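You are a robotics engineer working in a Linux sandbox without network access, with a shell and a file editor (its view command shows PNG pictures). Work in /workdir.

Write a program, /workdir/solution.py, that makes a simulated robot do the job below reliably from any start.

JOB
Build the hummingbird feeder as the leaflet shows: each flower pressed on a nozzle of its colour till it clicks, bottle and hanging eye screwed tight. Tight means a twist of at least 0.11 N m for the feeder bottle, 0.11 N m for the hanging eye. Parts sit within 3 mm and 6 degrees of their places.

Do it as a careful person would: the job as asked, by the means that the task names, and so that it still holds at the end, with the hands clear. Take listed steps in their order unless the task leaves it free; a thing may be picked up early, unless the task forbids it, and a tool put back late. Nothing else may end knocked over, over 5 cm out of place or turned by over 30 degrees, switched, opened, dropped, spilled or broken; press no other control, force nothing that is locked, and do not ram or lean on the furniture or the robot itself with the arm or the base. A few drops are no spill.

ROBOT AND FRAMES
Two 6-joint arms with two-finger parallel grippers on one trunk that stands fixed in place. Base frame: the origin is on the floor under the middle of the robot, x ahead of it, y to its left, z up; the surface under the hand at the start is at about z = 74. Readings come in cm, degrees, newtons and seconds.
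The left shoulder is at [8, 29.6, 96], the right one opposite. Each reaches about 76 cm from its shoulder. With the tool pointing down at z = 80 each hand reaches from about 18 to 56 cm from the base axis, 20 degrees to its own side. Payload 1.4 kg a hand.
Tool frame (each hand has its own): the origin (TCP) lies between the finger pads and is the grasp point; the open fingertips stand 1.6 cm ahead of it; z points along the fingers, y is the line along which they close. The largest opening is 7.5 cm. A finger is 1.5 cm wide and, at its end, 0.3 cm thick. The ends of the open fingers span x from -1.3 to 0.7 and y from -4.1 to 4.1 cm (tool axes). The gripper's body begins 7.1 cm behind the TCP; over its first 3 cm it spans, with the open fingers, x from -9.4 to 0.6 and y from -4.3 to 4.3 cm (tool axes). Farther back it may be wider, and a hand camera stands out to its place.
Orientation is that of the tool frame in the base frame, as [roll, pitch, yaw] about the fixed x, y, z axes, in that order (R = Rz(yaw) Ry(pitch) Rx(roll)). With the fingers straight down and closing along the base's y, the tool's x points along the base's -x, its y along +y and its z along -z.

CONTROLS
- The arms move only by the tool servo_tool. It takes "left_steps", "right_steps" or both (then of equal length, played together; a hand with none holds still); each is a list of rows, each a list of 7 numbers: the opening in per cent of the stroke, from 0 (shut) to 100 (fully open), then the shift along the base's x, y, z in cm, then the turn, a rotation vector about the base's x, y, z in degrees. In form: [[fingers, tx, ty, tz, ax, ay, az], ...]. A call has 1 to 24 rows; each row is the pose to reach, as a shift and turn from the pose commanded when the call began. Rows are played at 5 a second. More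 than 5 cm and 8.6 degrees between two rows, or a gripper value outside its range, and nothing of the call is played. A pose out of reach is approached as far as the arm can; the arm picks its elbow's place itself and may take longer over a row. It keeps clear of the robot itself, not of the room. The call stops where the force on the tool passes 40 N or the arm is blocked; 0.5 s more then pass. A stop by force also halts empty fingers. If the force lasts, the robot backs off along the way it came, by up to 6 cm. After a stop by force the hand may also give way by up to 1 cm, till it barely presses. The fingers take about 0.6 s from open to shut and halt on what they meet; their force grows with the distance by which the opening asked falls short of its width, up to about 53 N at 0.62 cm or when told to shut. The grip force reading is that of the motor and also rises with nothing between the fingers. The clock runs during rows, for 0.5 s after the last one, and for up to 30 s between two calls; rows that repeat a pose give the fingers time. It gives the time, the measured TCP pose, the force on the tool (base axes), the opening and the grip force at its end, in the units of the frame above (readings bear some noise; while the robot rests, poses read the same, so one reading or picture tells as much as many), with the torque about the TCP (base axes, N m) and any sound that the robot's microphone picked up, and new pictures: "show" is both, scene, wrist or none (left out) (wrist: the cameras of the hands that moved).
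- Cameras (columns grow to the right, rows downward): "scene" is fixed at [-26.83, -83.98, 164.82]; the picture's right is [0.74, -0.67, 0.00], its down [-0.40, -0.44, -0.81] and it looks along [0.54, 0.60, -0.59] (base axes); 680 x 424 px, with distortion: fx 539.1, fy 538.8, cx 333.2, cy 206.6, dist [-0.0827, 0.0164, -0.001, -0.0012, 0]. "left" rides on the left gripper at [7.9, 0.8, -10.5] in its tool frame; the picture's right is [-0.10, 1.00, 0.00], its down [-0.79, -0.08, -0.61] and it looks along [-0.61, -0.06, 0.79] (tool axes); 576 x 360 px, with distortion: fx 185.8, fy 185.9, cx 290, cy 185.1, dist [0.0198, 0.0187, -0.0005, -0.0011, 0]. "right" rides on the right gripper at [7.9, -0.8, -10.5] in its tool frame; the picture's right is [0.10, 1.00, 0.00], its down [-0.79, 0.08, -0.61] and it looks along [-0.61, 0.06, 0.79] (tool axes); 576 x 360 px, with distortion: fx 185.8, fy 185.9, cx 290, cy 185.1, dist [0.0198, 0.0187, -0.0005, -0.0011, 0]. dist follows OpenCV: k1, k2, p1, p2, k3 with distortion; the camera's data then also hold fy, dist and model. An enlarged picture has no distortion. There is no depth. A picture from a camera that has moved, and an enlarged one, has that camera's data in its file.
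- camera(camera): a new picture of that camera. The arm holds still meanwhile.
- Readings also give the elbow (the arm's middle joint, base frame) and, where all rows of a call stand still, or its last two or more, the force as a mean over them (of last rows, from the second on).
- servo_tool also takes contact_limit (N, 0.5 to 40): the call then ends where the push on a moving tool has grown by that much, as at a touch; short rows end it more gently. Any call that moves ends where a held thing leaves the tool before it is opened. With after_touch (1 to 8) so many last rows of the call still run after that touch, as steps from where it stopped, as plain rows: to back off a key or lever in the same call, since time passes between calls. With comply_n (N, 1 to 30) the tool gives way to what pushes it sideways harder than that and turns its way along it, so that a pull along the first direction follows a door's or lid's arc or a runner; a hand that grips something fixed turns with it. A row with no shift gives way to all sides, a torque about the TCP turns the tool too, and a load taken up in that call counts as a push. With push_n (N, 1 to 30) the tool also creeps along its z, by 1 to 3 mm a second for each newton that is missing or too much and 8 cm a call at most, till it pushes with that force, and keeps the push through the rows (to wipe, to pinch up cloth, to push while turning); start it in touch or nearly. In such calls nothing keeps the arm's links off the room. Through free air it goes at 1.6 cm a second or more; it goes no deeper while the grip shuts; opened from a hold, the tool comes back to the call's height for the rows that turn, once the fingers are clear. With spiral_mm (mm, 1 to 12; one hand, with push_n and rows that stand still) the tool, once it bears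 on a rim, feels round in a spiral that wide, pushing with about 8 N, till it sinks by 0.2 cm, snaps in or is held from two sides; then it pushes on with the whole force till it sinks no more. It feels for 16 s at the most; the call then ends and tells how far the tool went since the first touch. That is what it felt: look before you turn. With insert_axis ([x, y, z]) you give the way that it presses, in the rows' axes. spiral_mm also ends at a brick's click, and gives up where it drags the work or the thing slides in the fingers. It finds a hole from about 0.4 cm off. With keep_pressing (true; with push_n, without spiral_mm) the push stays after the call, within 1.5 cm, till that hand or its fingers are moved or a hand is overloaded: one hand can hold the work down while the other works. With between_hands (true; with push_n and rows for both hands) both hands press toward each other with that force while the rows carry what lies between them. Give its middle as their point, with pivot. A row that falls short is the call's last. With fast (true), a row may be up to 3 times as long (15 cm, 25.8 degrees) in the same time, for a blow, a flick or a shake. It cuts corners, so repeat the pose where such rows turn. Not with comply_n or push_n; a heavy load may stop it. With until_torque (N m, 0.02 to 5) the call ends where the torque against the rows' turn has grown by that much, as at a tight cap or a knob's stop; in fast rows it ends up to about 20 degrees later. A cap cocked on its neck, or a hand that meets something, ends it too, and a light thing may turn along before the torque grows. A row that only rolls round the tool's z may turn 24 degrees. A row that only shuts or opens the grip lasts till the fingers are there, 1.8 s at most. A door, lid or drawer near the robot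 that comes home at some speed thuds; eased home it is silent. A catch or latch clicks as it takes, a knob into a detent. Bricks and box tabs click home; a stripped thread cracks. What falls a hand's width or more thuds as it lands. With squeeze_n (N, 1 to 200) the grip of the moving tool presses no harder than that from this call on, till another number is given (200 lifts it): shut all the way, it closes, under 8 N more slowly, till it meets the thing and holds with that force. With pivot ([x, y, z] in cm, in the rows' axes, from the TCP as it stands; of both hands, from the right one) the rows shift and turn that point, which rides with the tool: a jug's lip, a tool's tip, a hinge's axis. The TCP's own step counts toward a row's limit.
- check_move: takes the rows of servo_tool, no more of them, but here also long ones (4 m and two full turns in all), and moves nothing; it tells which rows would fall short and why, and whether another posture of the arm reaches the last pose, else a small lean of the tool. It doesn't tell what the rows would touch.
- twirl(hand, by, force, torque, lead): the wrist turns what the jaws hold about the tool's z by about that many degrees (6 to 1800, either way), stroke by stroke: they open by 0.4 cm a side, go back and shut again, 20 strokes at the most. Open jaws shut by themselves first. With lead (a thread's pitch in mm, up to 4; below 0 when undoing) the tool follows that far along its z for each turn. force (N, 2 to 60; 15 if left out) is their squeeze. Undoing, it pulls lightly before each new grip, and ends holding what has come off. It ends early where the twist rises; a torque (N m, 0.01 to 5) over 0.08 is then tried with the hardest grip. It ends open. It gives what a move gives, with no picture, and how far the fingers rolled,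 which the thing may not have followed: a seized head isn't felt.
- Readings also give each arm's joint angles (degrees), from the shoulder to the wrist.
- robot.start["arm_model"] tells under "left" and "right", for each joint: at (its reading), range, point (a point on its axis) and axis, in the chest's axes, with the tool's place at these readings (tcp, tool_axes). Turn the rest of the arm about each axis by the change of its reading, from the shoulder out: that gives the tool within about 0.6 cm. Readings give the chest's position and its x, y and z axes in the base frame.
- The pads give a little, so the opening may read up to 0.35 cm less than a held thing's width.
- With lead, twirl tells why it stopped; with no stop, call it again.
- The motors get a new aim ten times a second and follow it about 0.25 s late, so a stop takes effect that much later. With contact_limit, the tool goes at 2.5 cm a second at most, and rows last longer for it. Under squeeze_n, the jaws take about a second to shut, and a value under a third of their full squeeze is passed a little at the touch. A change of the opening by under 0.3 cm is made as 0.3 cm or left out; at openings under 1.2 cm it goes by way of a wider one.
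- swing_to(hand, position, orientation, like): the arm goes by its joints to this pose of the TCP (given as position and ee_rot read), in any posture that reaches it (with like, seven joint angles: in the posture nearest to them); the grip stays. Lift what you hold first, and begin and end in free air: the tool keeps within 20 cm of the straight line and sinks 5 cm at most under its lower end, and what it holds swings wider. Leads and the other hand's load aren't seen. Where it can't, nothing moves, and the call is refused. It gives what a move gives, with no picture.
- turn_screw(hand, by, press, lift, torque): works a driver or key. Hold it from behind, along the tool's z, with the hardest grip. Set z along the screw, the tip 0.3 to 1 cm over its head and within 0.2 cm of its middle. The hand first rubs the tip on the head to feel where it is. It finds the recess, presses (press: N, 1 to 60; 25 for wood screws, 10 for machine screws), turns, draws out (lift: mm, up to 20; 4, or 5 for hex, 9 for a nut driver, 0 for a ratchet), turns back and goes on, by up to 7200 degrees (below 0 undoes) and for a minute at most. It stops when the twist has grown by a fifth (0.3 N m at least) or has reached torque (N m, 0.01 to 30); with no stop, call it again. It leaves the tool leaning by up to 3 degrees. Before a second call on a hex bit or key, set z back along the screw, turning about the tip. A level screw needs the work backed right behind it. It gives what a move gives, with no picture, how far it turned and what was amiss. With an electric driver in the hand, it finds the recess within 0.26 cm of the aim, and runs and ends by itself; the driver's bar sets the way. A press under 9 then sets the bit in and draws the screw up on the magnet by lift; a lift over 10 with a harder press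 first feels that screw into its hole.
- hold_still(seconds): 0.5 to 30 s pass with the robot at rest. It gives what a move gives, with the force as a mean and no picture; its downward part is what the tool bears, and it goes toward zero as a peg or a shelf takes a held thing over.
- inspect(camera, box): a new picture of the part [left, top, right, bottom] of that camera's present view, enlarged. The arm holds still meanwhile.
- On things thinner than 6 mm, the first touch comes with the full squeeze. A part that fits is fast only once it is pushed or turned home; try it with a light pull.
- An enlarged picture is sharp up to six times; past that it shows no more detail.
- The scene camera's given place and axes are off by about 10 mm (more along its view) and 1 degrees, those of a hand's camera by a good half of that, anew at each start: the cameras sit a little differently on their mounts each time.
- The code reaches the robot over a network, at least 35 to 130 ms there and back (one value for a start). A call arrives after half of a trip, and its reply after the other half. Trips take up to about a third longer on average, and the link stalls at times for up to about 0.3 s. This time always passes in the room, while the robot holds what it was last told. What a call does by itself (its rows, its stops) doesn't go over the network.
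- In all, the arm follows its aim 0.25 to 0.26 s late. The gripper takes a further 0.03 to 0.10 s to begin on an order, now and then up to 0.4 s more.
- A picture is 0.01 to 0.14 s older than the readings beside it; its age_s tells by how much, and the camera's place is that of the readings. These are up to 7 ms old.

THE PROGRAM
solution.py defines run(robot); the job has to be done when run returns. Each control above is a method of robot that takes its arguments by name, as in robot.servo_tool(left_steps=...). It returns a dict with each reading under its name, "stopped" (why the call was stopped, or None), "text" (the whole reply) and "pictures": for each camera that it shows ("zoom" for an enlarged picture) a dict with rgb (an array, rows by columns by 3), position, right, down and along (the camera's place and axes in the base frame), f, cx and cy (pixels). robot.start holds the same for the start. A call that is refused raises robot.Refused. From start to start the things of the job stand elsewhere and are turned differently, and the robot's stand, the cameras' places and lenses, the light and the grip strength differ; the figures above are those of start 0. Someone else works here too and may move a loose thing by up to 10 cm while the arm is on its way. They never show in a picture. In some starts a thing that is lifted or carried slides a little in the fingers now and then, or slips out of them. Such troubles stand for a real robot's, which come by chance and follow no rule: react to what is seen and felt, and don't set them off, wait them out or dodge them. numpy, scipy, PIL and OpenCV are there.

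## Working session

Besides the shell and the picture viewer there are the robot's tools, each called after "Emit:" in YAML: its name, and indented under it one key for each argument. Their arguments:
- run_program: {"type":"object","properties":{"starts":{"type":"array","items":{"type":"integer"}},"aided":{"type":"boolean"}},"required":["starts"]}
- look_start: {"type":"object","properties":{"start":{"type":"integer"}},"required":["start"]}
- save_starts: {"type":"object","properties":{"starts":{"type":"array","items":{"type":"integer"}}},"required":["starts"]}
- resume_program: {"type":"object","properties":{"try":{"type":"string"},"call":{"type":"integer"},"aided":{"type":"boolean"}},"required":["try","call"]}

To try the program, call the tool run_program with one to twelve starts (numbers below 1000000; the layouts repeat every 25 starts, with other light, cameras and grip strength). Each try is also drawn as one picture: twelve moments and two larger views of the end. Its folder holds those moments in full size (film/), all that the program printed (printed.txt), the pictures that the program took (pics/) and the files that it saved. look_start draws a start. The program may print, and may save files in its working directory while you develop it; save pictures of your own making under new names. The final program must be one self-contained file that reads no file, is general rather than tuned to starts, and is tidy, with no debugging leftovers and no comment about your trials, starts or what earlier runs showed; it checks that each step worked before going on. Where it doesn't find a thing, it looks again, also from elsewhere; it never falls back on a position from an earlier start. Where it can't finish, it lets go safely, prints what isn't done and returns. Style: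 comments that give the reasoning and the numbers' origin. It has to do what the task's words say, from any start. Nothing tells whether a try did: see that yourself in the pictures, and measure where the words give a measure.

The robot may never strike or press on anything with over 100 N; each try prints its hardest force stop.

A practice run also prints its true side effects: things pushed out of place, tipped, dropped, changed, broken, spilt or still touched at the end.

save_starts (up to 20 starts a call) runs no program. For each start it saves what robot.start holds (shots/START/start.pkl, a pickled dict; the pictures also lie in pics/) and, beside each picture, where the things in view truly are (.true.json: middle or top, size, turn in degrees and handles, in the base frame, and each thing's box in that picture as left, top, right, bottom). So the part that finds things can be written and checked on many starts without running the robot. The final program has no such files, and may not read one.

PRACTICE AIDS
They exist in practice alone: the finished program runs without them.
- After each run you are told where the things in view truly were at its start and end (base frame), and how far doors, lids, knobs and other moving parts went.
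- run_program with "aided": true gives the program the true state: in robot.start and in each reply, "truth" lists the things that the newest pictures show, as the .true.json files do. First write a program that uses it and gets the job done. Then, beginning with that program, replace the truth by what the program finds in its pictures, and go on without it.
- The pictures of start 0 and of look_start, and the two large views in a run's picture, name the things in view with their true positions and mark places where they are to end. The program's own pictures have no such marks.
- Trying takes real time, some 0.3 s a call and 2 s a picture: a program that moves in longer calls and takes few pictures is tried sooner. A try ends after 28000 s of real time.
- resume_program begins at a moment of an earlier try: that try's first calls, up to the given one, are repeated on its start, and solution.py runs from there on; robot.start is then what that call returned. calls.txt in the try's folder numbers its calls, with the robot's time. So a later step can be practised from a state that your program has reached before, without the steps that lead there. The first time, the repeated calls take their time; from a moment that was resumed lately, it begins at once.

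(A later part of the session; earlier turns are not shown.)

Emit:
run_program:
  starts: [724,725,726,727,728,729,730,731,732,733,734,737]

```text
start 724: the program ran to its end; ended at 1206 s after 751 calls; force stops 1, the hardest at 40 N; side effects: none; picture: runs/076_start724/film.png
truly, at the start (base frame, cm): feeder basin middle [43.8, -9.9, 76.7], turned 88.0 degrees; feeder cover middle [72.2, 4.5, 74.9], turned -9.0 degrees; rain hood middle [68.4, -35.5, 75.7], turned 37.0 degrees; ant cup middle [42.6, -26.6, 75.0], turned -46.0 degrees; yellow feeder flower middle [40.9, 16.3, 75.0], turned -133.0 degrees; white feeder flower middle [56.7, -3.2, 75.0], turned -156.0 degrees; yellow feeder flower middle [53.6, 10.8, 75.0], turned -60.0 degrees; white feeder flower middle [70.5, 20.5, 75.0], turned 115.0 degrees; yellow feeder flower middle [48.3, 32.1, 75.0], turned -168.0 degrees; white feeder flower middle [42.5, 28.6, 75.0], turned 50.0 degrees; feeder bottle middle [65.3, -17.2, 76.8], turned -166.0 degrees; hanging eye middle [71.2, -8.0, 74.9], turned -163.0 degrees; table football ball middle [53.6, -50.7, 76.3], turned 76.0 degrees; small wooden dish middle [53.8, -51.1, 75.4], turned -92.0 degrees
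truly, at the end (base frame, cm): feeder basin middle [30.5, -8.2, 76.7], turned 69.0 degrees; feeder cover middle [30.5, -8.1, 77.5], turned -109.0 degrees; rain hood middle [30.5, -8.1, 90.5], turned 55.0 degrees; ant cup middle [30.5, -8.2, 93.2], turned -22.0 degrees; yellow feeder flower middle [35.3, -7.1, 78.0], turned 115.0 degrees; white feeder flower middle [33.8, -11.8, 78.0], turned 166.0 degrees; yellow feeder flower middle [29.0, -12.7, 78.0], turned -155.0 degrees; white feeder flower middle [25.7, -9.1, 78.0], turned -28.0 degrees; yellow feeder flower middle [27.3, -4.4, 78.0], turned 51.0 degrees; white feeder flower middle [32.1, -3.5, 78.0], turned -101.0 degrees; feeder bottle middle [30.5, -8.2, 86.7], turned -129.0 degrees; hanging eye middle [30.5, -8.2, 96.2], turned -110.0 degrees
basin: the basin is not where it was
white flower 2: the right hand was stopped: stopped in row 3 (right hand): the force on the tool passed its limit at 40 N (the readings are from after the stop); the commanded pose is now the measured one
The bottle is tight, at 0.20 N m.
hanging eye: the fingers closed to 0.0 cm on the hanging eye
hanging eye: the fingers closed to 0.0 cm on the hanging eye
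hanging eye: the hanging eye is not where it was
hanging eye: the hanging eye is not where it was
hanging eye: the hanging eye is not where it was
The hanging eye is tight, at 0.22 N m.
The feeder is built.

start 725: the program ran to its end; ended at 936 s after 607 calls; force stops 1, the hardest at 40 N; side effects: none; picture: runs/076_start725/film.png
truly, at the start (base frame, cm): feeder basin middle [38.7, 4.9, 76.7], turned 156.0 degrees; feeder cover middle [63.3, 15.6, 74.9], turned -13.0 degrees; rain hood middle [45.3, -20.0, 75.7], turned -130.0 degrees; ant cup middle [36.1, -39.9, 75.0], turned -93.0 degrees; yellow feeder flower middle [45.0, 56.8, 75.0], turned -57.0 degrees; white feeder flower middle [45.2, 45.6, 75.0], turned -168.0 degrees; yellow feeder flower middle [38.6, 47.5, 75.0], turned 39.0 degrees; white feeder flower middle [44.3, 38.8, 75.0], turned -29.0 degrees; yellow feeder flower middle [58.6, 44.0, 75.0], turned 159.0 degrees; white feeder flower middle [76.9, 33.6, 75.0], turned -88.0 degrees; feeder bottle middle [64.3, -22.4, 76.8], turned 136.0 degrees; hanging eye middle [59.1, -10.8, 74.9], turned -77.0 degrees
truly, at the end (base frame, cm): feeder basin middle [30.9, -8.5, 76.7], turned 113.0 degrees; feeder cover middle [30.8, -8.5, 77.5], turned -103.0 degrees; rain hood middle [30.9, -8.5, 90.5], turned 179.0 degrees; ant cup middle [30.9, -8.6, 93.2], turned -53.0 degrees; yellow feeder flower middle [29.8, -13.3, 78.0], turned 144.0 degrees; white feeder flower middle [34.4, -11.8, 78.0], turned 169.0 degrees; yellow feeder flower middle [35.5, -7.0, 78.0], turned -135.0 degrees; white feeder flower middle [31.9, -3.7, 78.0], turned -168.0 degrees; yellow feeder flower middle [27.2, -5.2, 78.0], turned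 -22.0 degrees; white feeder flower middle [26.2, -9.9, 78.0], turned 121.0 degrees; feeder bottle middle [30.9, -8.5, 86.7], turned -95.0 degrees; hanging eye middle [30.9, -8.5, 96.2], turned 171.0 degrees
white flower 2: the left hand was stopped: stopped in row 6 (left hand): the force on the tool passed its limit at 40 N (the readings are from after the stop); the commanded pose is now the measured one
The bottle is tight, at 0.19 N m.
The hanging eye is tight, at 0.20 N m.
The feeder is built.

start 726: the program ran to its end; ended at 992 s after 639 calls; force stops 0; side effects: none; picture: runs/076_start726/film.png
truly, at the start (base frame, cm): feeder basin middle [62.2, -7.7, 76.7], turned -106.0 degrees; feeder cover middle [63.9, 15.2, 74.9], turned 158.0 degrees; rain hood middle [61.2, -27.7, 75.7], turned -99.0 degrees; ant cup middle [45.8, -34.8, 75.0], turned -55.0 degrees; yellow feeder flower middle [35.8, 11.2, 75.0], turned -41.0 degrees; white feeder flower middle [50.1, 17.3, 75.0], turned -37.0 degrees; yellow feeder flower middle [52.2, 8.3, 75.0], turned 4.0 degrees; white feeder flower middle [55.3, 32.7, 75.0], turned -81.0 degrees; yellow feeder flower middle [62.5, 35.7, 75.0], turned 91.0 degrees; white feeder flower middle [53.9, 42.4, 75.0], turned 50.0 degrees; feeder bottle middle [37.6, -3.7, 76.8], turned -157.0 degrees; hanging eye middle [45.3, -15.1, 74.9], turned 149.0 degrees
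truly, at the end (base frame, cm): feeder basin middle [31.1, -7.1, 76.7], turned -94.0 degrees; feeder cover middle [31.1, -7.1, 77.5], turned 73.0 degrees; rain hood middle [31.1, -7.1, 90.5], turned -70.0 degrees; ant cup middle [31.1, -7.1, 93.2], turned 43.0 degrees; yellow feeder flower middle [32.6, -2.4, 78.0], turned -91.0 degrees; white feeder flower middle [35.9, -6.0, 78.0], turned -32.0 degrees; yellow feeder flower middle [34.4, -10.7, 78.0], turned 148.0 degrees; white feeder flower middle [29.6, -11.8, 78.0], turned -140.0 degrees; yellow feeder flower middle [26.3, -8.1, 78.0], turned -69.0 degrees; white feeder flower middle [27.8, -3.5, 78.0], turned 60.0 degrees; feeder bottle middle [31.1, -7.1, 86.7], turned -93.0 degrees; hanging eye middle [31.1, -7.1, 96.2], turned 96.0 degrees
The bottle is tight, at 0.21 N m.
The hanging eye is tight, at 0.17 N m.
The feeder is built.

start 727: the program ran to its end; ended at 1263 s after 733 calls; force stops 0; side effects: none; picture: runs/076_start727/film.png
truly, at the start (base frame, cm): feeder basin middle [43.0, -6.8, 76.7], turned 4.0 degrees; feeder cover middle [41.7, 10.9, 74.9], turned 177.0 degrees; rain hood middle [74.2, -31.1, 75.7], turned 179.0 degrees; ant cup middle [38.2, -21.2, 75.0], turned -99.0 degrees; yellow feeder flower middle [50.8, 22.6, 75.0], turned 18.0 degrees; white feeder flower middle [68.2, 5.8, 75.0], turned -26.0 degrees; yellow feeder flower middle [54.4, 28.5, 75.0], turned -79.0 degrees; white feeder flower middle [73.0, 27.0, 75.0], turned 163.0 degrees; yellow feeder flower middle [75.5, 4.5, 75.0], turned -94.0 degrees; white feeder flower middle [42.0, 30.0, 75.0], turned -72.0 degrees; feeder bottle middle [55.7, -24.4, 76.8], turned -29.0 degrees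; hanging eye middle [58.9, -5.2, 74.9], turned 68.0 degrees; table football ball middle [55.7, -38.2, 76.3], turned 45.0 degrees; small wooden dish middle [55.7, -38.7, 75.4], turned -124.0 degrees
truly, at the end (base frame, cm): feeder basin middle [30.7, -8.3, 76.7], turned -36.0 degrees; feeder cover middle [30.6, -8.3, 77.5], turned 103.0 degrees; rain hood middle [30.7, -8.3, 90.5], turned -160.0 degrees; ant cup middle [30.7, -8.3, 93.2], turned -96.0 degrees; yellow feeder flower middle [29.5, -3.6, 78.0], turned -70.0 degrees; white feeder flower middle [25.9, -6.9, 78.0], turned -151.0 degrees; yellow feeder flower middle [35.3, -9.8, 78.0], turned 146.0 degrees; white feeder flower middle [31.7, -13.1, 78.0], turned 65.0 degrees; yellow feeder flower middle [27.0, -11.7, 78.0], turned 177.0 degrees; white feeder flower middle [34.2, -5.0, 78.0], turned 178.0 degrees; feeder bottle middle [30.7, -8.3, 86.7], turned -152.0 degrees; hanging eye middle [30.7, -8.3, 96.2], turned 16.0 degrees
The bottle is tight, at 0.17 N m.
The hanging eye is tight, at 0.22 N m.
The feeder is built.

start 728: the program ran to its end; ended at 1073 s after 652 calls; force stops 0; side effects: none; picture: runs/076_start728/film.png
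truly, at the start (base frame, cm): feeder basin middle [61.8, -6.8, 76.7], turned 103.0 degrees; feeder cover middle [25.2, 13.7, 74.9], turned 97.0 degrees; rain hood middle [58.2, -29.1, 75.7], turned 145.0 degrees; ant cup middle [45.5, -15.5, 75.0], turned -95.0 degrees; yellow feeder flower middle [55.3, 17.5, 75.0], turned 125.0 degrees; white feeder flower middle [49.1, 18.7, 75.0], turned 147.0 degrees; yellow feeder flower middle [35.0, 26.9, 75.0], turned 122.0 degrees; white feeder flower middle [48.7, 29.5, 75.0], turned 0.0 degrees; yellow feeder flower middle [62.1, 24.2, 75.0], turned -54.0 degrees; white feeder flower middle [63.5, 31.5, 75.0], turned -48.0 degrees; feeder bottle middle [39.1, 1.2, 76.8], turned 7.0 degrees; hanging eye middle [43.4, -23.2, 74.9], turned 13.0 degrees
truly, at the end (base frame, cm): feeder basin middle [30.7, -7.4, 76.7], turned 75.0 degrees; feeder cover middle [30.7, -7.4, 77.5], turned 113.0 degrees; rain hood middle [30.7, -7.5, 90.5], turned -25.0 degrees; ant cup middle [30.7, -7.4, 93.2], turned -76.0 degrees; yellow feeder flower middle [35.6, -8.0, 78.0], turned -158.0 degrees; white feeder flower middle [25.9, -6.7, 78.0], turned 34.0 degrees; yellow feeder flower middle [28.8, -2.8, 78.0], turned 51.0 degrees; white feeder flower middle [33.7, -3.5, 78.0], turned -100.0 degrees; yellow feeder flower middle [27.8, -11.3, 78.0], turned -141.0 degrees; white feeder flower middle [32.6, -11.9, 78.0], turned -62.0 degrees; feeder bottle middle [30.7, -7.4, 86.7], turned -92.0 degrees; hanging eye middle [30.7, -7.4, 96.2], turned 109.0 degrees
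The bottle is tight, at 0.17 N m.
The hanging eye is tight, at 0.17 N m.
The feeder is built.

start 729: the program ran to its end; ended at 1064 s after 685 calls; force stops 0; side effects: none; picture: runs/076_start729/film.png
truly, at the start (base frame, cm): feeder basin middle [51.1, -4.9, 76.7], turned -92.0 degrees; feeder cover middle [45.2, 17.6, 74.9], turned -79.0 degrees; rain hood middle [53.6, -23.8, 75.7], turned 177.0 degrees; ant cup middle [30.3, -45.2, 75.0], turned 130.0 degrees; yellow feeder flower middle [38.7, 4.5, 75.0], turned 105.0 degrees; white feeder flower middle [54.0, 43.7, 75.0], turned -56.0 degrees; yellow feeder flower middle [68.9, 37.1, 75.0], turned 170.0 degrees; white feeder flower middle [63.4, 7.8, 75.0], turned -9.0 degrees; yellow feeder flower middle [56.6, 26.1, 75.0], turned -1.0 degrees; white feeder flower middle [62.2, 13.0, 75.0], turned 3.0 degrees; feeder bottle middle [30.0, -3.2, 76.8], turned -94.0 degrees; hanging eye middle [44.1, -45.9, 74.9], turned 167.0 degrees
truly, at the end (base frame, cm): feeder basin middle [31.9, -7.4, 76.7], turned 151.0 degrees; feeder cover middle [31.9, -7.4, 77.5], turned -178.0 degrees; rain hood middle [31.9, -7.4, 90.5], turned -167.0 degrees; ant cup middle [31.9, -7.3, 93.2], turned -94.0 degrees; yellow feeder flower middle [34.2, -3.0, 78.0], turned 51.0 degrees; white feeder flower middle [29.6, -11.7, 78.0], turned -151.0 degrees; yellow feeder flower middle [34.5, -11.5, 78.0], turned 94.0 degrees; white feeder flower middle [36.8, -7.2, 78.0], turned -32.0 degrees; yellow feeder flower middle [27.0, -7.6, 78.0], turned -131.0 degrees; white feeder flower middle [29.3, -3.2, 78.0], turned -52.0 degrees; feeder bottle middle [31.9, -7.4, 86.7], turned 123.0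 degrees; hanging eye middle [31.9, -7.4, 96.2], turned 105.0 degrees
yellow flower 2: the yellow flower is not where it was
The bottle is tight, at 0.17 N m.
The hanging eye is tight, at 0.19 N m.
The feeder is built.

start 730: the program ran to its end; ended at 1023 s after 626 calls; force stops 0; side effects: none; picture: runs/076_start730/film.png
truly, at the start (base frame, cm): feeder basin middle [61.2, -4.2, 76.7], turned 86.0 degrees; feeder cover middle [53.9, 34.1, 74.9], turned 80.0 degrees; rain hood middle [59.6, -23.8, 75.7], turned -88.0 degrees; ant cup middle [30.5, -40.2, 75.0], turned -118.0 degrees; yellow feeder flower middle [35.4, 11.4, 75.0], turned -21.0 degrees; white feeder flower middle [29.3, 40.2, 75.0], turned -134.0 degrees; yellow feeder flower middle [37.5, 34.5, 75.0], turned 133.0 degrees; white feeder flower middle [49.5, 52.0, 75.0], turned -120.0 degrees; yellow feeder flower middle [48.8, 21.1, 75.0], turned -90.0 degrees; white feeder flower middle [64.2, 17.9, 75.0], turned -41.0 degrees; feeder bottle middle [43.0, 7.3, 76.8], turned 145.0 degrees; hanging eye middle [45.3, -11.4, 74.9], turned 129.0 degrees; table football ball middle [54.6, -37.1, 76.3], turned 80.0 degrees; small wooden dish middle [54.9, -37.5, 75.4], turned -88.0 degrees
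truly, at the end (base frame, cm): feeder basin middle [31.8, -8.3, 76.7], turned 72.0 degrees; feeder cover middle [31.8, -8.2, 77.5], turned 25.0 degrees; rain hood middle [31.8, -8.3, 90.5], turned -54.0 degrees; ant cup middle [31.8, -8.3, 93.2], turned -4.0 degrees; yellow feeder flower middle [31.4, -13.1, 78.0], turned -118.0 degrees; white feeder flower middle [32.2, -3.3, 78.0], turned 146.0 degrees; yellow feeder flower middle [36.2, -6.1, 78.0], turned -27.0 degrees; white feeder flower middle [35.8, -11.0, 78.0], turned 149.0 degrees; yellow feeder flower middle [27.8, -5.4, 78.0], turned -151.0 degrees; white feeder flower middle [27.3, -10.3, 78.0], turned -159.0 degrees; feeder bottle middle [31.8, -8.3, 86.7], turned -105.0 degrees; hanging eye middle [31.8, -8.3, 96.2], turned 115.0 degrees
bottle: the bottle is not where it was
The bottle is tight, at 0.23 N m.
The hanging eye is tight, at 0.21 N m.
The feeder is built.

start 731: the program ran to its end; ended at 463 s after 269 calls; force stops 1, the hardest at 203 N; side effects: feeder flower on the floor; picture: runs/076_start731/film.png
truly, at the start (base frame, cm): feeder basin middle [44.9, -8.2, 76.7], turned 62.0 degrees; feeder cover middle [60.9, 18.3, 74.9], turned 101.0 degrees; rain hood middle [61.2, -33.7, 75.7], turned -153.0 degrees; ant cup middle [48.8, -40.1, 75.0], turned 78.0 degrees; yellow feeder flower middle [66.7, 30.2, 75.0], turned 81.0 degrees; white feeder flower middle [49.5, 31.7, 75.0], turned 103.0 degrees; yellow feeder flower middle [49.4, 15.8, 75.0], turned 14.0 degrees; white feeder flower middle [30.6, 37.4, 75.0], turned 125.0 degrees; yellow feeder flower middle [47.5, 24.7, 75.0], turned 106.0 degrees; white feeder flower middle [56.4, 47.7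, 75.0], turned -52.0 degrees; feeder bottle middle [39.7, -38.9, 76.8], turned -16.0 degrees; hanging eye middle [45.1, -23.8, 74.9], turned 4.0 degrees; table football ball middle [62.2, -48.5, 76.3], turned 70.0 degrees; small wooden dish middle [62.4, -48.9, 75.4], turned -99.0 degrees
truly, at the end (base frame, cm): feeder basin middle [53.7, -40.0, 76.9], turned -164.0 degrees; feeder cover middle [72.5, -48.1, 74.9], turned 134.0 degrees; rain hood middle [64.2, -36.0, 75.7], turned -150.0 degrees; ant cup middle [45.8, -63.2, 75.0], turned -54.0 degrees; white feeder flower middle [49.5, 31.7, 75.0], turned 103.0 degrees; yellow feeder flower middle [77.2, -46.9, 75.4], turned 42.0 degrees; white feeder flower middle [30.6, 37.4, 75.0], turned 125.0 degrees; yellow feeder flower middle [69.1, -44.5, 75.4], turned 93.0 degrees; white feeder flower middle [56.4, 47.7, 75.0], turned -52.0 degrees; feeder bottle middle [38.0, -44.8, 76.8], turned -107.0 degrees; hanging eye middle [45.1, -23.8, 74.9], turned 4.0 degrees
yellow flower 3: the left hand was stopped: stopped in row 8 (left hand): the force on the tool passed its limit at 203 N (the readings are from after the stop); the commanded pose is now the measured one
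yellow flower 3: the feeder is not where it was
yellow flower 3: the basin is out of reach
yellow flower 3: the basin is out of reach
yellow flower 3: the basin is out of reach
yellow flower 3: the basin is out of reach
yellow flower 3: the basin is out of reach
yellow flower 3: the basin is out of reach
yellow flower 3: the basin is out of reach
yellow flower 3: the basin is out of reach
yellow flower 3: the basin is out of reach
yellow flower 3: the basin is out of reach
yellow flower 3: the basin is out of reach
yellow flower 3: the basin is out of reach
Not done: yellow flower 3, white flower 1, white flower 2, white flower 3, bottle, hood, ant cup, hanging eye

start 732: the program ran to its end; ended at 1119 s after 698 calls; force stops 0; side effects: none; picture: runs/076_start732/film.png
truly, at the start (base frame, cm): feeder basin middle [46.3, -11.7, 76.7], turned 175.0 degrees; feeder cover middle [39.0, 10.6, 74.9], turned -145.0 degrees; rain hood middle [68.1, -31.3, 75.7], turned 6.0 degrees; ant cup middle [52.1, -49.5, 75.0], turned 6.0 degrees; yellow feeder flower middle [58.2, 17.6, 75.0], turned 16.0 degrees; white feeder flower middle [53.0, 4.3, 75.0], turned -59.0 degrees; yellow feeder flower middle [66.0, -3.7, 75.0], turned 115.0 degrees; white feeder flower middle [50.4, 25.5, 75.0], turned 174.0 degrees; yellow feeder flower middle [71.7, 1.5, 75.0], turned 171.0 degrees; white feeder flower middle [49.1, 33.1, 75.0], turned -163.0 degrees; feeder bottle middle [45.6, -37.8, 76.8], turned -160.0 degrees; hanging eye middle [65.6, -20.0, 74.9], turned -110.0 degrees; folded yellow t-shirt middle [47.5, 77.5, 77.1], turned -89.0 degrees
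truly, at the end (base frame, cm): feeder basin middle [30.9, -8.2, 76.7], turned 158.0 degrees; feeder cover middle [30.9, -8.2, 77.5], turned 122.0 degrees; rain hood middle [30.9, -8.2, 90.5], turned 30.0 degrees; ant cup middle [30.9, -8.2, 93.2], turned 42.0 degrees; yellow feeder flower middle [28.4, -4.1, 78.0], turned -61.0 degrees; white feeder flower middle [33.5, -12.4, 78.0], turned -132.0 degrees; yellow feeder flower middle [35.8, -8.1, 78.0], turned 152.0 degrees; white feeder flower middle [26.0, -8.4, 78.0], turned 44.0 degrees; yellow feeder flower middle [28.6, -12.5, 78.0], turned 84.0 degrees; white feeder flower middle [33.3, -3.9, 78.0], turned 93.0 degrees; feeder bottle middle [30.9, -8.2, 86.7], turned 111.0 degrees; hanging eye middle [30.9, -8.2, 96.2], turned 23.0 degrees
yellow flower 1: the yellow flower is not where it was
The bottle is tight, at 0.18 N m.
The hanging eye is tight, at 0.24 N m.
The feeder is built.

start 733: the program ran to its end; ended at 1019 s after 641 calls; force stops 0; side effects: none; picture: runs/076_start733/film.png
truly, at the start (base frame, cm): feeder basin middle [60.8, -3.9, 76.7], turned -176.0 degrees; feeder cover middle [54.4, 16.6, 74.9], turned 69.0 degrees; rain hood middle [58.7, -23.7, 75.7], turned -90.0 degrees; ant cup middle [29.8, -33.6, 75.0], turned 44.0 degrees; yellow feeder flower middle [68.9, 8.9, 75.0], turned -8.0 degrees; white feeder flower middle [32.4, 31.2, 75.0], turned 135.0 degrees; yellow feeder flower middle [23.5, 31.1, 75.0], turned 162.0 degrees; white feeder flower middle [48.1, 47.3, 75.0], turned -146.0 degrees; yellow feeder flower middle [41.8, 5.3, 75.0], turned 110.0 degrees; white feeder flower middle [52.1, 38.1, 75.0], turned 31.0 degrees; feeder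 bottle middle [41.9, -7.1, 76.8], turned -52.0 degrees; hanging eye middle [39.6, -45.7, 74.9], turned -89.0 degrees; table football ball middle [50.7, -43.7, 76.3], turned 100.0 degrees; small wooden dish middle [51.1, -44.0, 75.4], turned -68.0 degrees
truly, at the end (base frame, cm): feeder basin middle [31.2, -8.1, 76.7], turned 172.0 degrees; feeder cover middle [31.2, -8.1, 77.5], turned -112.0 degrees; rain hood middle [31.1, -8.1, 90.5], turned 68.0 degrees; ant cup middle [31.2, -8.1, 93.2], turned 173.0 degrees; yellow feeder flower middle [29.4, -12.6, 78.0], turned -96.0 degrees; white feeder flower middle [33.1, -3.6, 78.0], turned 59.0 degrees; yellow feeder flower middle [36.1, -7.5, 78.0], turned -31.0 degrees; white feeder flower middle [34.2, -12.0, 78.0], turned 91.0 degrees; yellow feeder flower middle [28.2, -4.2, 78.0], turned 49.0 degrees; white feeder flower middle [26.4, -8.8, 78.0], turned -105.0 degrees; feeder bottle middle [31.2, -8.1, 86.7], turned -11.0 degrees; hanging eye middle [31.2, -8.1, 96.2], turned -172.0 degrees
The bottle is tight, at 0.24 N m.
The hanging eye is tight, at 0.15 N m.
The feeder is built.

start 734: the program ran to its end; ended at 1070 s after 660 calls; force stops 0; side effects: none; picture: runs/076_start734/film.png
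truly, at the start (base frame, cm): feeder basin middle [47.9, -17.1, 76.7], turned -90.0 degrees; feeder cover middle [37.9, 2.7, 74.9], turned -100.0 degrees; rain hood middle [61.1, -41.6, 75.7], turned -99.0 degrees; ant cup middle [32.1, -23.2, 75.0], turned -47.0 degrees; yellow feeder flower middle [43.5, 21.8, 75.0], turned -154.0 degrees; white feeder flower middle [41.2, 32.2, 75.0], turned -60.0 degrees; yellow feeder flower middle [53.3, 7.1, 75.0], turned -143.0 degrees; white feeder flower middle [65.8, 10.7, 75.0], turned -33.0 degrees; yellow feeder flower middle [64.2, -6.6, 75.0], turned 110.0 degrees; white feeder flower middle [59.7, 24.6, 75.0], turned 33.0 degrees; feeder bottle middle [44.2, -30.4, 76.8], turned 50.0 degrees; hanging eye middle [35.2, -45.2, 74.9], turned -10.0 degrees; table football ball middle [44.5, -46.5, 76.3], turned 80.0 degrees; small wooden dish middle [44.8, -46.9, 75.4], turned -89.0 degrees
truly, at the end (base frame, cm): feeder basin middle [30.2, -8.0, 76.7], turned -95.0 degrees; feeder cover middle [30.2, -8.0, 77.5], turned -174.0 degrees; rain hood middle [30.2, -8.0, 90.5], turned -56.0 degrees; ant cup middle [30.1, -8.0, 93.2], turned -33.0 degrees; yellow feeder flower middle [32.2, -3.5, 78.0], turned 128.0 degrees; white feeder flower middle [35.1, -7.4, 78.0], turned -100.0 degrees; yellow feeder flower middle [25.3, -8.5, 78.0], turned -8.0 degrees; white feeder flower middle [27.3, -4.0, 78.0], turned -88.0 degrees; yellow feeder flower middle [33.1, -11.9, 78.0], turned 56.0 degrees; white feeder flower middle [28.2, -12.5, 78.0], turned -44.0 degrees; feeder bottle middle [30.2, -8.0, 86.7], turned 38.0 degrees; hanging eye middle [30.2, -8.0, 96.2], turned 101.0 degrees
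bottle: the bottle is not where it was
The bottle is tight, at 0.22 N m.
The hanging eye is tight, at 0.16 N m.
The feeder is built.

start 737: the program ran to its end; ended at 1023 s after 655 calls; force stops 0; side effects: none; picture: runs/076_start737/film.png
truly, at the start (base frame, cm): feeder basin middle [57.8, -4.4, 76.7], turned 115.0 degrees; feeder cover middle [40.5, 23.6, 74.9], turned 76.0 degrees; rain hood middle [60.7, -26.9, 75.7], turned 105.0 degrees; ant cup middle [44.6, -20.4, 75.0], turned 18.0 degrees; yellow feeder flower middle [41.2, 37.7, 75.0], turned -88.0 degrees; white feeder flower middle [56.9, 14.0, 75.0], turned -174.0 degrees; yellow feeder flower middle [41.1, -2.9, 75.0], turned 178.0 degrees; white feeder flower middle [66.5, 22.4, 75.0], turned 130.0 degrees; yellow feeder flower middle [65.5, 42.8, 75.0], turned 81.0 degrees; white feeder flower middle [52.8, 33.5, 75.0], turned 5.0 degrees; feeder bottle middle [43.6, -49.7, 76.8], turned 135.0 degrees; hanging eye middle [45.9, -31.2, 74.9], turned 42.0 degrees; table football ball middle [66.6, -44.1, 76.3], turned 78.0 degrees
truly, at the end (base frame, cm): feeder basin middle [30.4, -11.1, 76.7], turned 70.0 degrees; feeder cover middle [30.5, -11.1, 77.5], turned -56.0 degrees; rain hood middle [30.5, -11.2, 90.5], turned -171.0 degrees; ant cup middle [30.5, -11.2, 93.2], turned 21.0 degrees; yellow feeder flower middle [32.6, -6.7, 78.0], turned 129.0 degrees; white feeder flower middle [28.3, -15.5, 78.0], turned 97.0 degrees; yellow feeder flower middle [25.6, -11.4, 78.0], turned 127.0 degrees; white feeder flower middle [27.7, -7.0, 78.0], turned 4.0 degrees; yellow feeder flower middle [33.2, -15.2, 78.0], turned 33.0 degrees; white feeder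 flower middle [35.3, -10.8, 78.0], turned -151.0 degrees; feeder bottle middle [30.4, -11.1, 86.7], turned -134.0 degrees; hanging eye middle [30.4, -11.1, 96.2], turned 134.0 degrees
The bottle is tight, at 0.20 N m.
The hanging eye is tight, at 0.23 N m.
The feeder is built.
```

```bash
cd /workdir; cmp solution.py dev/final_076.py && echo final; tail -45 runs/076_start731/calls.txt | head -32 | tr '\n' ';'; echo; cat dev/sh.py | head -20
```

```text
final
225 335.4 s servo_tool;226 336.8 s servo_tool;227 339.8 s servo_tool;228 339.8 s camera;229 341.6 s inspect;230 348.9 s inspect;231 351.4 s inspect;232 351.8 s inspect;233 363.1 s inspect;234 370.7 s inspect;235 377.0 s servo_tool;236 377.1 s camera;237 378.4 s inspect;238 381.8 s inspect;239 383.1 s inspect;240 386.9 s inspect;241 389.9 s inspect;242 394.7 s inspect;243 397.1 s inspect;244 397.6 s inspect;245 408.2 s inspect;246 416.6 s inspect;247 422.0 s servo_tool;248 422.1 s camera;249 424.8 s inspect;250 431.7 s servo_tool;251 437.1 s servo_tool;252 438.3 s servo_tool;253 438.4 s camera;254 438.4 s inspect;255 440.0 s camera;256 440.5 s inspect;
from PIL import Image,ImageDraw
import glob,sys
def sheet(run,n0,n1,out,cols=5,w=330,maxn=30):
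    calls=[(int(l.split()[0]),float(l.split()[1]),l.split()[-1]) for l in open(f'/workdir/runs/{run}/calls.txt') if l.split()[-1] in('inspect','camera')]
    fs=[f for f in sorted(glob.glob(f'/workdir/runs/{run}/pics/*.png'),key=lambda f:int(f.split('/')[-1].split('_')[0])) if '/000_' not in f]
    sel=[(c,fs[i-len(calls)]) for i,c in enumerate(calls) if n0<=c[0]<=n1]
    print(run,len(sel))
    sel=[sel[int(k*len(sel)/min(maxn,len(sel)))] for k in range(min(maxn,len(sel)))]
    h=w*5//8; W=Image.new('RGB',(w*cols,h*((len(sel)+cols-1)//cols)))
    for i,(c,f) in enumerate(sel):
        im=Image.open(f).convert('RGB').resize((w,h),Image.LANCZOS); ImageDraw.Draw(im).text((3,3),f'{c[0]} {c[1]:.0f}s',fill=(255,255,0)); W.paste(im,(w*(i%cols),h*(i//cols)))
    W.save(out)
if __name__=='__main__': sheet(sys.argv[1],int(sys.argv[2]),int(sys.argv[3]),'/workdir/pics/'+sys.argv[4],*map(int,sys.argv[5:]))
```

View /workdir/runs/076_start731/film.png

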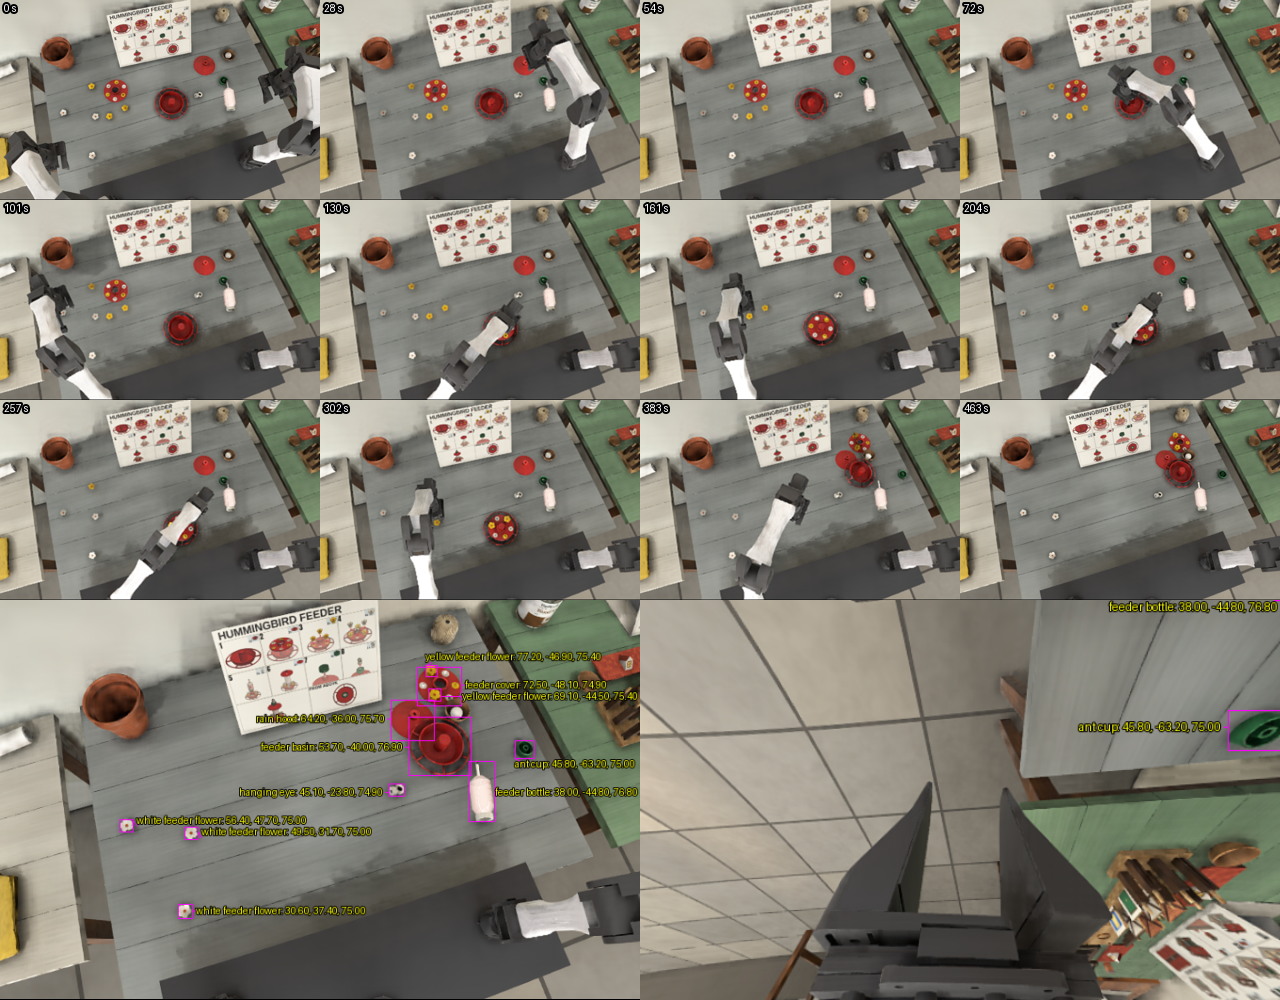

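```bash
cd /workdir; sed -n 208,228p runs/076_start731/calls.txt | tr '\n' ';'; python3 dev/sh.py 076_start731 214 229 a.png 3 460 6
```

```text
208 311.0 s inspect;209 313.8 s servo_tool;210 316.0 s servo_tool;211 318.1 s servo_tool;212 320.3 s servo_tool;213 320.4 s inspect;214 320.6 s camera;215 320.7 s inspect;216 323.6 s servo_tool;217 325.8 s servo_tool;218 327.9 s servo_tool;219 330.1 s servo_tool;220 330.1 s inspect;221 330.5 s camera;222 330.5 s inspect;223 333.3 s servo_tool;224 334.5 s servo_tool;225 335.4 s servo_tool;226 336.8 s servo_tool;227 339.8 s servo_tool;228 339.8 s camera;076_start731 7
```

View /workdir/pics/a.png

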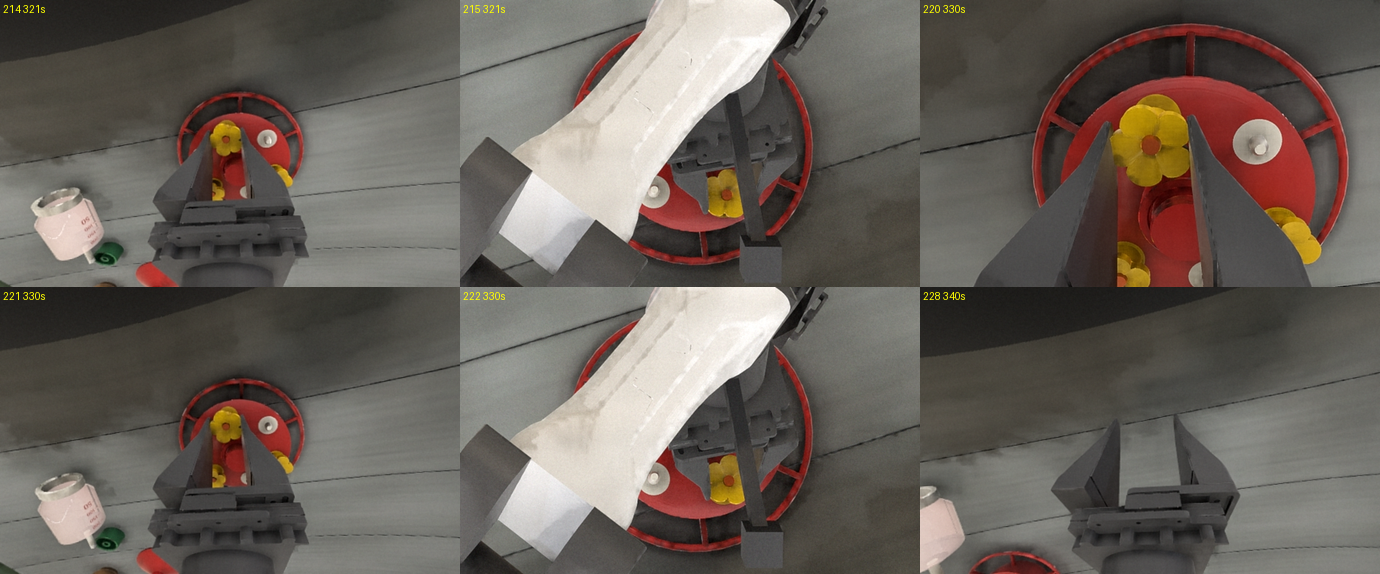

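```bash
cd /workdir; cat > dev/j4.py <<'EOF'
import numpy as np, time
def say(r,h,label=''):
    t=[t for t in r.get('truth') or [] if 'flower' in t['name'] and np.hypot(*np.subtract(t['centre'][:2],r[h+'_position'][:2]))<2.5]
    b=[t for t in r.get('truth') or [] if 'cover' in t['name']]
    print(label,'t',r.get('clock'),r.get(h+'_position'),'F',r.get(h+'_force'),'gap',r.get(h+'_finger_gap'),r.get('heard') or '',(r.get('stopped') or '')[:95],[(k['centre'],k['yaw'],k['tilt']) for k in t+b])
def run(robot):
    h='left'; time.sleep(.6)
    r=robot.servo_tool(left_steps=[[0,0,0,z,0,0,0] for z in (-.28,-.56,-.84,-1.06,-1.17,-1.22,-1.25,-1.25)],show='wrist'); say(r,h,'down'); print(r['left_ee_rot'])
    for k in range(5):
        r=robot.servo_tool(left_steps=[[0,0,0,-.1,0,0,0]]*2,show='wrist'); say(r,h,'more')
    for k in range(9):
        r=robot.servo_tool(left_steps=[[0,0,0,.3,0,0,0]]*2,show='wrist'); say(r,h,'up')
EOF
cp dev/j4.py solution.py; python3 - <<'EOF'
for d in ('076_start724','076_start725'):
    L=[l.split() for l in open(f'/workdir/runs/{d}/calls.txt')]
    L=[(int(l[0]),float(l[1]),l[3]) for l in L if len(l)>3 and l[0].isdigit()]
    print(d,[(b[0],round(b[1]-a[1],1)) for a,b in zip(L,L[1:]) if b[1]-a[1]>4.5 and b[2]=='inspect'])
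    s=''.join(x[2][0] for x in L)
    import re
    for m in re.finditer('s{4,}c',s):
        i=m.start(); dt=[round(L[j][1]-L[j-1][1],1) for j in range(i,m.end())]
        if any(.75<x<1.05 and 1.1<y<1.55 for x,y in zip(dt[1:],dt)) and 200<L[i][0]<420: print('  ',L[i][0],s[i-4:i],dt)
EOF
```

```text
076_start724 [(4, 17.7)]
076_start725 [(5, 10.6)]
```

Emit:
resume_program:
  try: "076_start731"
  call: 222
  aided: true

```text
start 731: the program ran to its end; ended at 347 s after 15 calls; force stops 0; side effects: feeder flower is still touched; picture: runs/077_start731/film.png
truly, at the start (base frame, cm): feeder basin middle [44.9, -8.2, 76.7], turned 62.0 degrees; feeder cover middle [60.9, 18.3, 74.9], turned 101.0 degrees; rain hood middle [61.2, -33.7, 75.7], turned -153.0 degrees; ant cup middle [48.8, -40.1, 75.0], turned 78.0 degrees; yellow feeder flower middle [66.7, 30.2, 75.0], turned 81.0 degrees; white feeder flower middle [49.5, 31.7, 75.0], turned 103.0 degrees; yellow feeder flower middle [49.4, 15.8, 75.0], turned 14.0 degrees; white feeder flower middle [30.6, 37.4, 75.0], turned 125.0 degrees; yellow feeder flower middle [47.5, 24.7, 75.0], turned 106.0 degrees; white feeder flower middle [56.4, 47.7, 75.0], turned -52.0 degrees; feeder bottle middle [39.7, -38.9, 76.8], turned -16.0 degrees; hanging eye middle [45.1, -23.8, 74.9], turned 4.0 degrees; table football ball middle [62.2, -48.5, 76.3], turned 70.0 degrees; small wooden dish middle [62.4, -48.9, 75.4], turned -99.0 degrees
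truly, at the end (base frame, cm): feeder basin middle [30.6, -8.5, 76.7], turned 77.0 degrees; feeder cover middle [30.5, -8.5, 77.5], turned 63.0 degrees; rain hood middle [61.2, -33.7, 75.7], turned -153.0 degrees; ant cup middle [48.8, -40.1, 75.0], turned 78.0 degrees; yellow feeder flower middle [25.5, -8.6, 78.9], turned 65.0 degrees; white feeder flower middle [49.5, 31.7, 75.0], turned 103.0 degrees; yellow feeder flower middle [33.2, -12.6, 78.0], turned -29.0 degrees; white feeder flower middle [30.6, 37.4, 75.0], turned 125.0 degrees; yellow feeder flower middle [32.8, -4.1, 78.0], turned 21.0 degrees; white feeder flower middle [56.4, 47.7, 75.0], turned -52.0 degrees; feeder bottle middle [39.7, -38.9, 76.8], turned -16.0 degrees; hanging eye middle [45.1, -23.8, 74.9], turned 4.0 degrees
down t 333.3 [25.2, -9.75, 80.9] F [0.6, 0.0, 1.4] gap 2.95   [([25.9, -9.1, 78.6], 65.0, 3), ([30.8, -8.6, 77.5], 65.0, 0)]
[-175.4, -13.8, 173.8]
more t 334.2 [25.16, -9.72, 80.65] F [0.0, 0.3, 1.2] gap 2.95   [([25.9, -9.0, 78.3], 65.0, 3), ([30.8, -8.6, 77.5], 65.0, 0)]
more t 335.2 [25.15, -9.74, 80.6] F [1.1, -0.2, 1.6] gap 2.95   [([25.9, -9.0, 78.3], 65.0, 3), ([30.8, -8.6, 77.5], 65.0, 0)]
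more t 336.2 [25.15, -9.69, 80.48] F [0.4, 1.0, 2.7] gap 2.95   [([25.9, -9.0, 78.2], 65.0, 3), ([30.8, -8.6, 77.5], 65.0, 0)]
more t 337.1 [25.16, -9.7, 80.47] F [1.6, 1.0, 3.4] gap 2.95   [([25.9, -9.0, 78.2], 65.0, 3), ([30.8, -8.6, 77.5], 65.0, 0)]
more t 338.1 [25.17, -9.7, 80.46] F [-0.2, 0.2, 2.2] gap 2.95   [([25.9, -9.0, 78.2], 65.0, 3), ([30.8, -8.6, 77.5], 65.0, 0)]
up t 339.0 [25.15, -9.68, 80.49] F [0.4, 1.1, 2.4] gap 2.95   [([25.9, -9.0, 78.2], 65.0, 3), ([30.8, -8.6, 77.5], 65.0, 0)]
up t 340.0 [25.15, -9.67, 80.51] F [-0.1, 0.9, 0.4] gap 2.95   [([25.9, -9.0, 78.2], 65.0, 3), ([30.8, -8.6, 77.5], 65.0, 0)]
up t 340.9 [25.16, -9.67, 80.55] F [0.3, 1.2, -0.3] gap 2.95   [([25.9, -9.0, 78.2], 65.0, 3), ([30.8, -8.6, 77.5], 65.0, 0)]
up t 341.9 [25.11, -9.65, 80.79] F [-2.4, 5.4, -0.4] gap 2.95   [([25.9, -9.0, 78.4], 65.0, 3), ([30.7, -8.6, 77.5], 65.0, 0)]
up t 342.9 [25.07, -9.56, 80.8] F [-0.6, 1.7, -1.1] gap 2.95   [([25.8, -8.9, 78.5], 65.0, 3), ([30.7, -8.5, 77.5], 64.0, 0)]
up t 343.8 [25.0, -9.47, 80.93] F [-0.3, 1.5, -0.2] gap 2.95   [([25.7, -8.8, 78.6], 65.0, 4), ([30.6, -8.5, 77.5], 64.0, 0)]
up t 344.8 [24.97, -9.44, 81.02] F [-0.2, 1.7, -1.1] gap 2.95   [([25.7, -8.8, 78.6], 65.0, 4), ([30.6, -8.5, 77.5], 63.0, 0)]
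up t 345.8 [24.92, -9.37, 81.14] F [0.3, 0.3, -1.0] gap 2.95   [([25.6, -8.7, 78.7], 65.0, 4), ([30.5, -8.5, 77.5], 63.0, 0)]
up t 346.7 [24.86, -9.24, 81.33] F [0.6, 1.0, -1.7] gap 2.95   [([25.5, -8.6, 78.9], 65.0, 4), ([30.5, -8.5, 77.5], 63.0, 0)]
```

```bash
cd /workdir; cat > dev/j4.py <<'EOF'
import numpy as np, time
def say(r,h,label=''):
    t=[t for t in r.get('truth') or [] if 'flower' in t['name'] and np.hypot(*np.subtract(t['centre'][:2],r[h+'_position'][:2]))<2.5]
    b=[t for t in r.get('truth') or [] if 'cover' in t['name']]
    print(label,'t',r.get('clock'),r.get(h+'_position'),'F',r.get(h+'_force'),'gap',r.get(h+'_finger_gap'),r.get('heard') or '',(r.get('stopped') or '')[:95],[(k['centre'],k['yaw'],k['tilt']) for k in t+b])
def run(robot):
    h='left'; s=robot.start
    if s.get('stopped'): return say(s,h,'event')
    rng=np.random.default_rng(SEED)
    r=robot.servo_tool(left_steps=[[0,0,0,z,0,0,0] for z in (-.3,-.6,-.9,-1.2,-1.35,-1.45,-1.5,-1.5)],show='wrist'); say(r,h,'down')
    goal=np.array(r['left_position']); zs=[]
    for k in range(CYCLES):
        d=np.clip(.3*(goal-r['left_position']),-.1,.1)+rng.normal(size=3)*[.04,.04,.04]
        path=[.8,1.5,1.5,1.2,.9,.6,.35,.18,.08,.03,0,0]*2
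        r=robot.servo_tool(left_steps=[[0,*(d+[0,0,z]),0,0,0] for z in path],**({'show':'wrist'} if k%15==0 else {})); zs.append(r['left_position'][2])
        if k%15==0 or r['stopped'] or r.get('heard'): say(r,h,k)
        if r['stopped'] or r.get('heard'): break
    print(np.round(zs[-6:],2))
SEED,CYCLES=1,75
EOF
cp dev/j4.py solution.py
```

```text
(no output)
```

Emit:
resume_program:
  try: "076_start731"
  call: 222
  aided: true

```text
start 731: the program ran to its end; ended at 563 s after 44 calls; force stops 0; side effects: feeder flower is still touched; picture: runs/078_start731/film.png
truly, at the start (base frame, cm): feeder basin middle [44.9, -8.2, 76.7], turned 62.0 degrees; feeder cover middle [60.9, 18.3, 74.9], turned 101.0 degrees; rain hood middle [61.2, -33.7, 75.7], turned -153.0 degrees; ant cup middle [48.8, -40.1, 75.0], turned 78.0 degrees; yellow feeder flower middle [66.7, 30.2, 75.0], turned 81.0 degrees; white feeder flower middle [49.5, 31.7, 75.0], turned 103.0 degrees; yellow feeder flower middle [49.4, 15.8, 75.0], turned 14.0 degrees; white feeder flower middle [30.6, 37.4, 75.0], turned 125.0 degrees; yellow feeder flower middle [47.5, 24.7, 75.0], turned 106.0 degrees; white feeder flower middle [56.4, 47.7, 75.0], turned -52.0 degrees; feeder bottle middle [39.7, -38.9, 76.8], turned -16.0 degrees; hanging eye middle [45.1, -23.8, 74.9], turned 4.0 degrees; table football ball middle [62.2, -48.5, 76.3], turned 70.0 degrees; small wooden dish middle [62.4, -48.9, 75.4], turned -99.0 degrees
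truly, at the end (base frame, cm): feeder basin middle [30.6, -8.6, 76.7], turned 77.0 degrees; feeder cover middle [30.5, -8.5, 77.5], turned 66.0 degrees; rain hood middle [61.2, -33.7, 75.7], turned -153.0 degrees; ant cup middle [48.8, -40.1, 75.0], turned 78.0 degrees; yellow feeder flower middle [25.7, -9.0, 78.1], turned 65.0 degrees; white feeder flower middle [49.5, 31.7, 75.0], turned 103.0 degrees; yellow feeder flower middle [33.4, -12.5, 78.0], turned -25.0 degrees; white feeder flower middle [30.6, 37.4, 75.0], turned 125.0 degrees; yellow feeder flower middle [32.5, -4.0, 78.0], turned 24.0 degrees; white feeder flower middle [56.4, 47.7, 75.0], turned -52.0 degrees; feeder bottle middle [39.7, -38.9, 76.8], turned -16.0 degrees; hanging eye middle [45.1, -23.8, 74.9], turned 4.0 degrees
down t 332.7 [25.16, -9.68, 80.51] F [0.3, 0.6, 1.4] gap 2.95   [([25.9, -9.0, 78.2], 65.0, 3), ([30.8, -8.6, 77.5], 65.0, 0)]
0 t 338.1 [25.04, -9.57, 80.51] F [0.3, 0.2, 2.3] gap 2.95   [([25.7, -8.9, 78.2], 65.0, 4), ([30.6, -8.6, 77.5], 63.0, 0)]
15 t 418.3 [25.12, -9.71, 80.5] F [0.2, -0.1, 2.2] gap 2.95   [([25.7, -9.1, 78.2], 65.0, 4), ([30.5, -8.5, 77.5], 66.0, 0)]
30 t 498.7 [25.2, -9.78, 80.49] F [0.5, -1.3, 2.2] gap 2.95   [([25.7, -9.1, 78.2], 65.0, 4), ([30.6, -8.6, 77.5], 66.0, 0)]
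42 t 563.0 [25.2, -9.6, 80.38] F [0.4, -1.4, 2.0] gap 2.95 snap  [([25.7, -9.0, 78.1], 65.0, 4), ([30.5, -8.5, 77.5], 66.0, 0)]
[80.5  80.46 80.47 80.47 80.45 80.38]
```

Emit:
resume_program:
  try: "076_start731"
  call: 223

```text
start 731: the program ran to its end; ended at 333 s after 0 calls; force stops 1, the hardest at 203 N; side effects: feeder flower on the floor; picture: runs/079_start731/film.png
truly, at the start (base frame, cm): feeder basin middle [44.9, -8.2, 76.7], turned 62.0 degrees; feeder cover middle [60.9, 18.3, 74.9], turned 101.0 degrees; rain hood middle [61.2, -33.7, 75.7], turned -153.0 degrees; ant cup middle [48.8, -40.1, 75.0], turned 78.0 degrees; yellow feeder flower middle [66.7, 30.2, 75.0], turned 81.0 degrees; white feeder flower middle [49.5, 31.7, 75.0], turned 103.0 degrees; yellow feeder flower middle [49.4, 15.8, 75.0], turned 14.0 degrees; white feeder flower middle [30.6, 37.4, 75.0], turned 125.0 degrees; yellow feeder flower middle [47.5, 24.7, 75.0], turned 106.0 degrees; white feeder flower middle [56.4, 47.7, 75.0], turned -52.0 degrees; feeder bottle middle [39.7, -38.9, 76.8], turned -16.0 degrees; hanging eye middle [45.1, -23.8, 74.9], turned 4.0 degrees; table football ball middle [62.2, -48.5, 76.3], turned 70.0 degrees; small wooden dish middle [62.4, -48.9, 75.4], turned -99.0 degrees
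truly, at the end (base frame, cm): feeder basin middle [53.7, -39.9, 77.0], turned -164.0 degrees; feeder cover middle [73.2, -47.2, 76.8], turned 152.0 degrees; rain hood middle [64.2, -36.0, 75.7], turned -150.0 degrees; ant cup middle [46.1, -60.2, 75.0], turned -36.0 degrees; yellow feeder flower middle [56.5, -326.5, 13.0], turned -147.0 degrees; white feeder flower middle [49.5, 31.7, 75.0], turned 103.0 degrees; yellow feeder flower middle [76.9, -44.6, 78.7], turned 62.0 degrees; white feeder flower middle [30.6, 37.4, 75.0], turned 125.0 degrees; yellow feeder flower middle [68.8, -45.0, 76.3], turned 112.0 degrees; white feeder flower middle [56.4, 47.7, 75.0], turned -52.0 degrees; feeder bottle middle [39.6, -39.2, 76.8], turned -107.0 degrees; hanging eye middle [45.1, -23.8, 74.9], turned 4.0 degrees
event t 333.3 [23.34, -7.89, 83.88] F [-1.5, 3.1, 1.6] gap 2.38 thud, thud stopped in row 8 (left hand): the force on the tool passed its limit at 203 N (the readings are []
```

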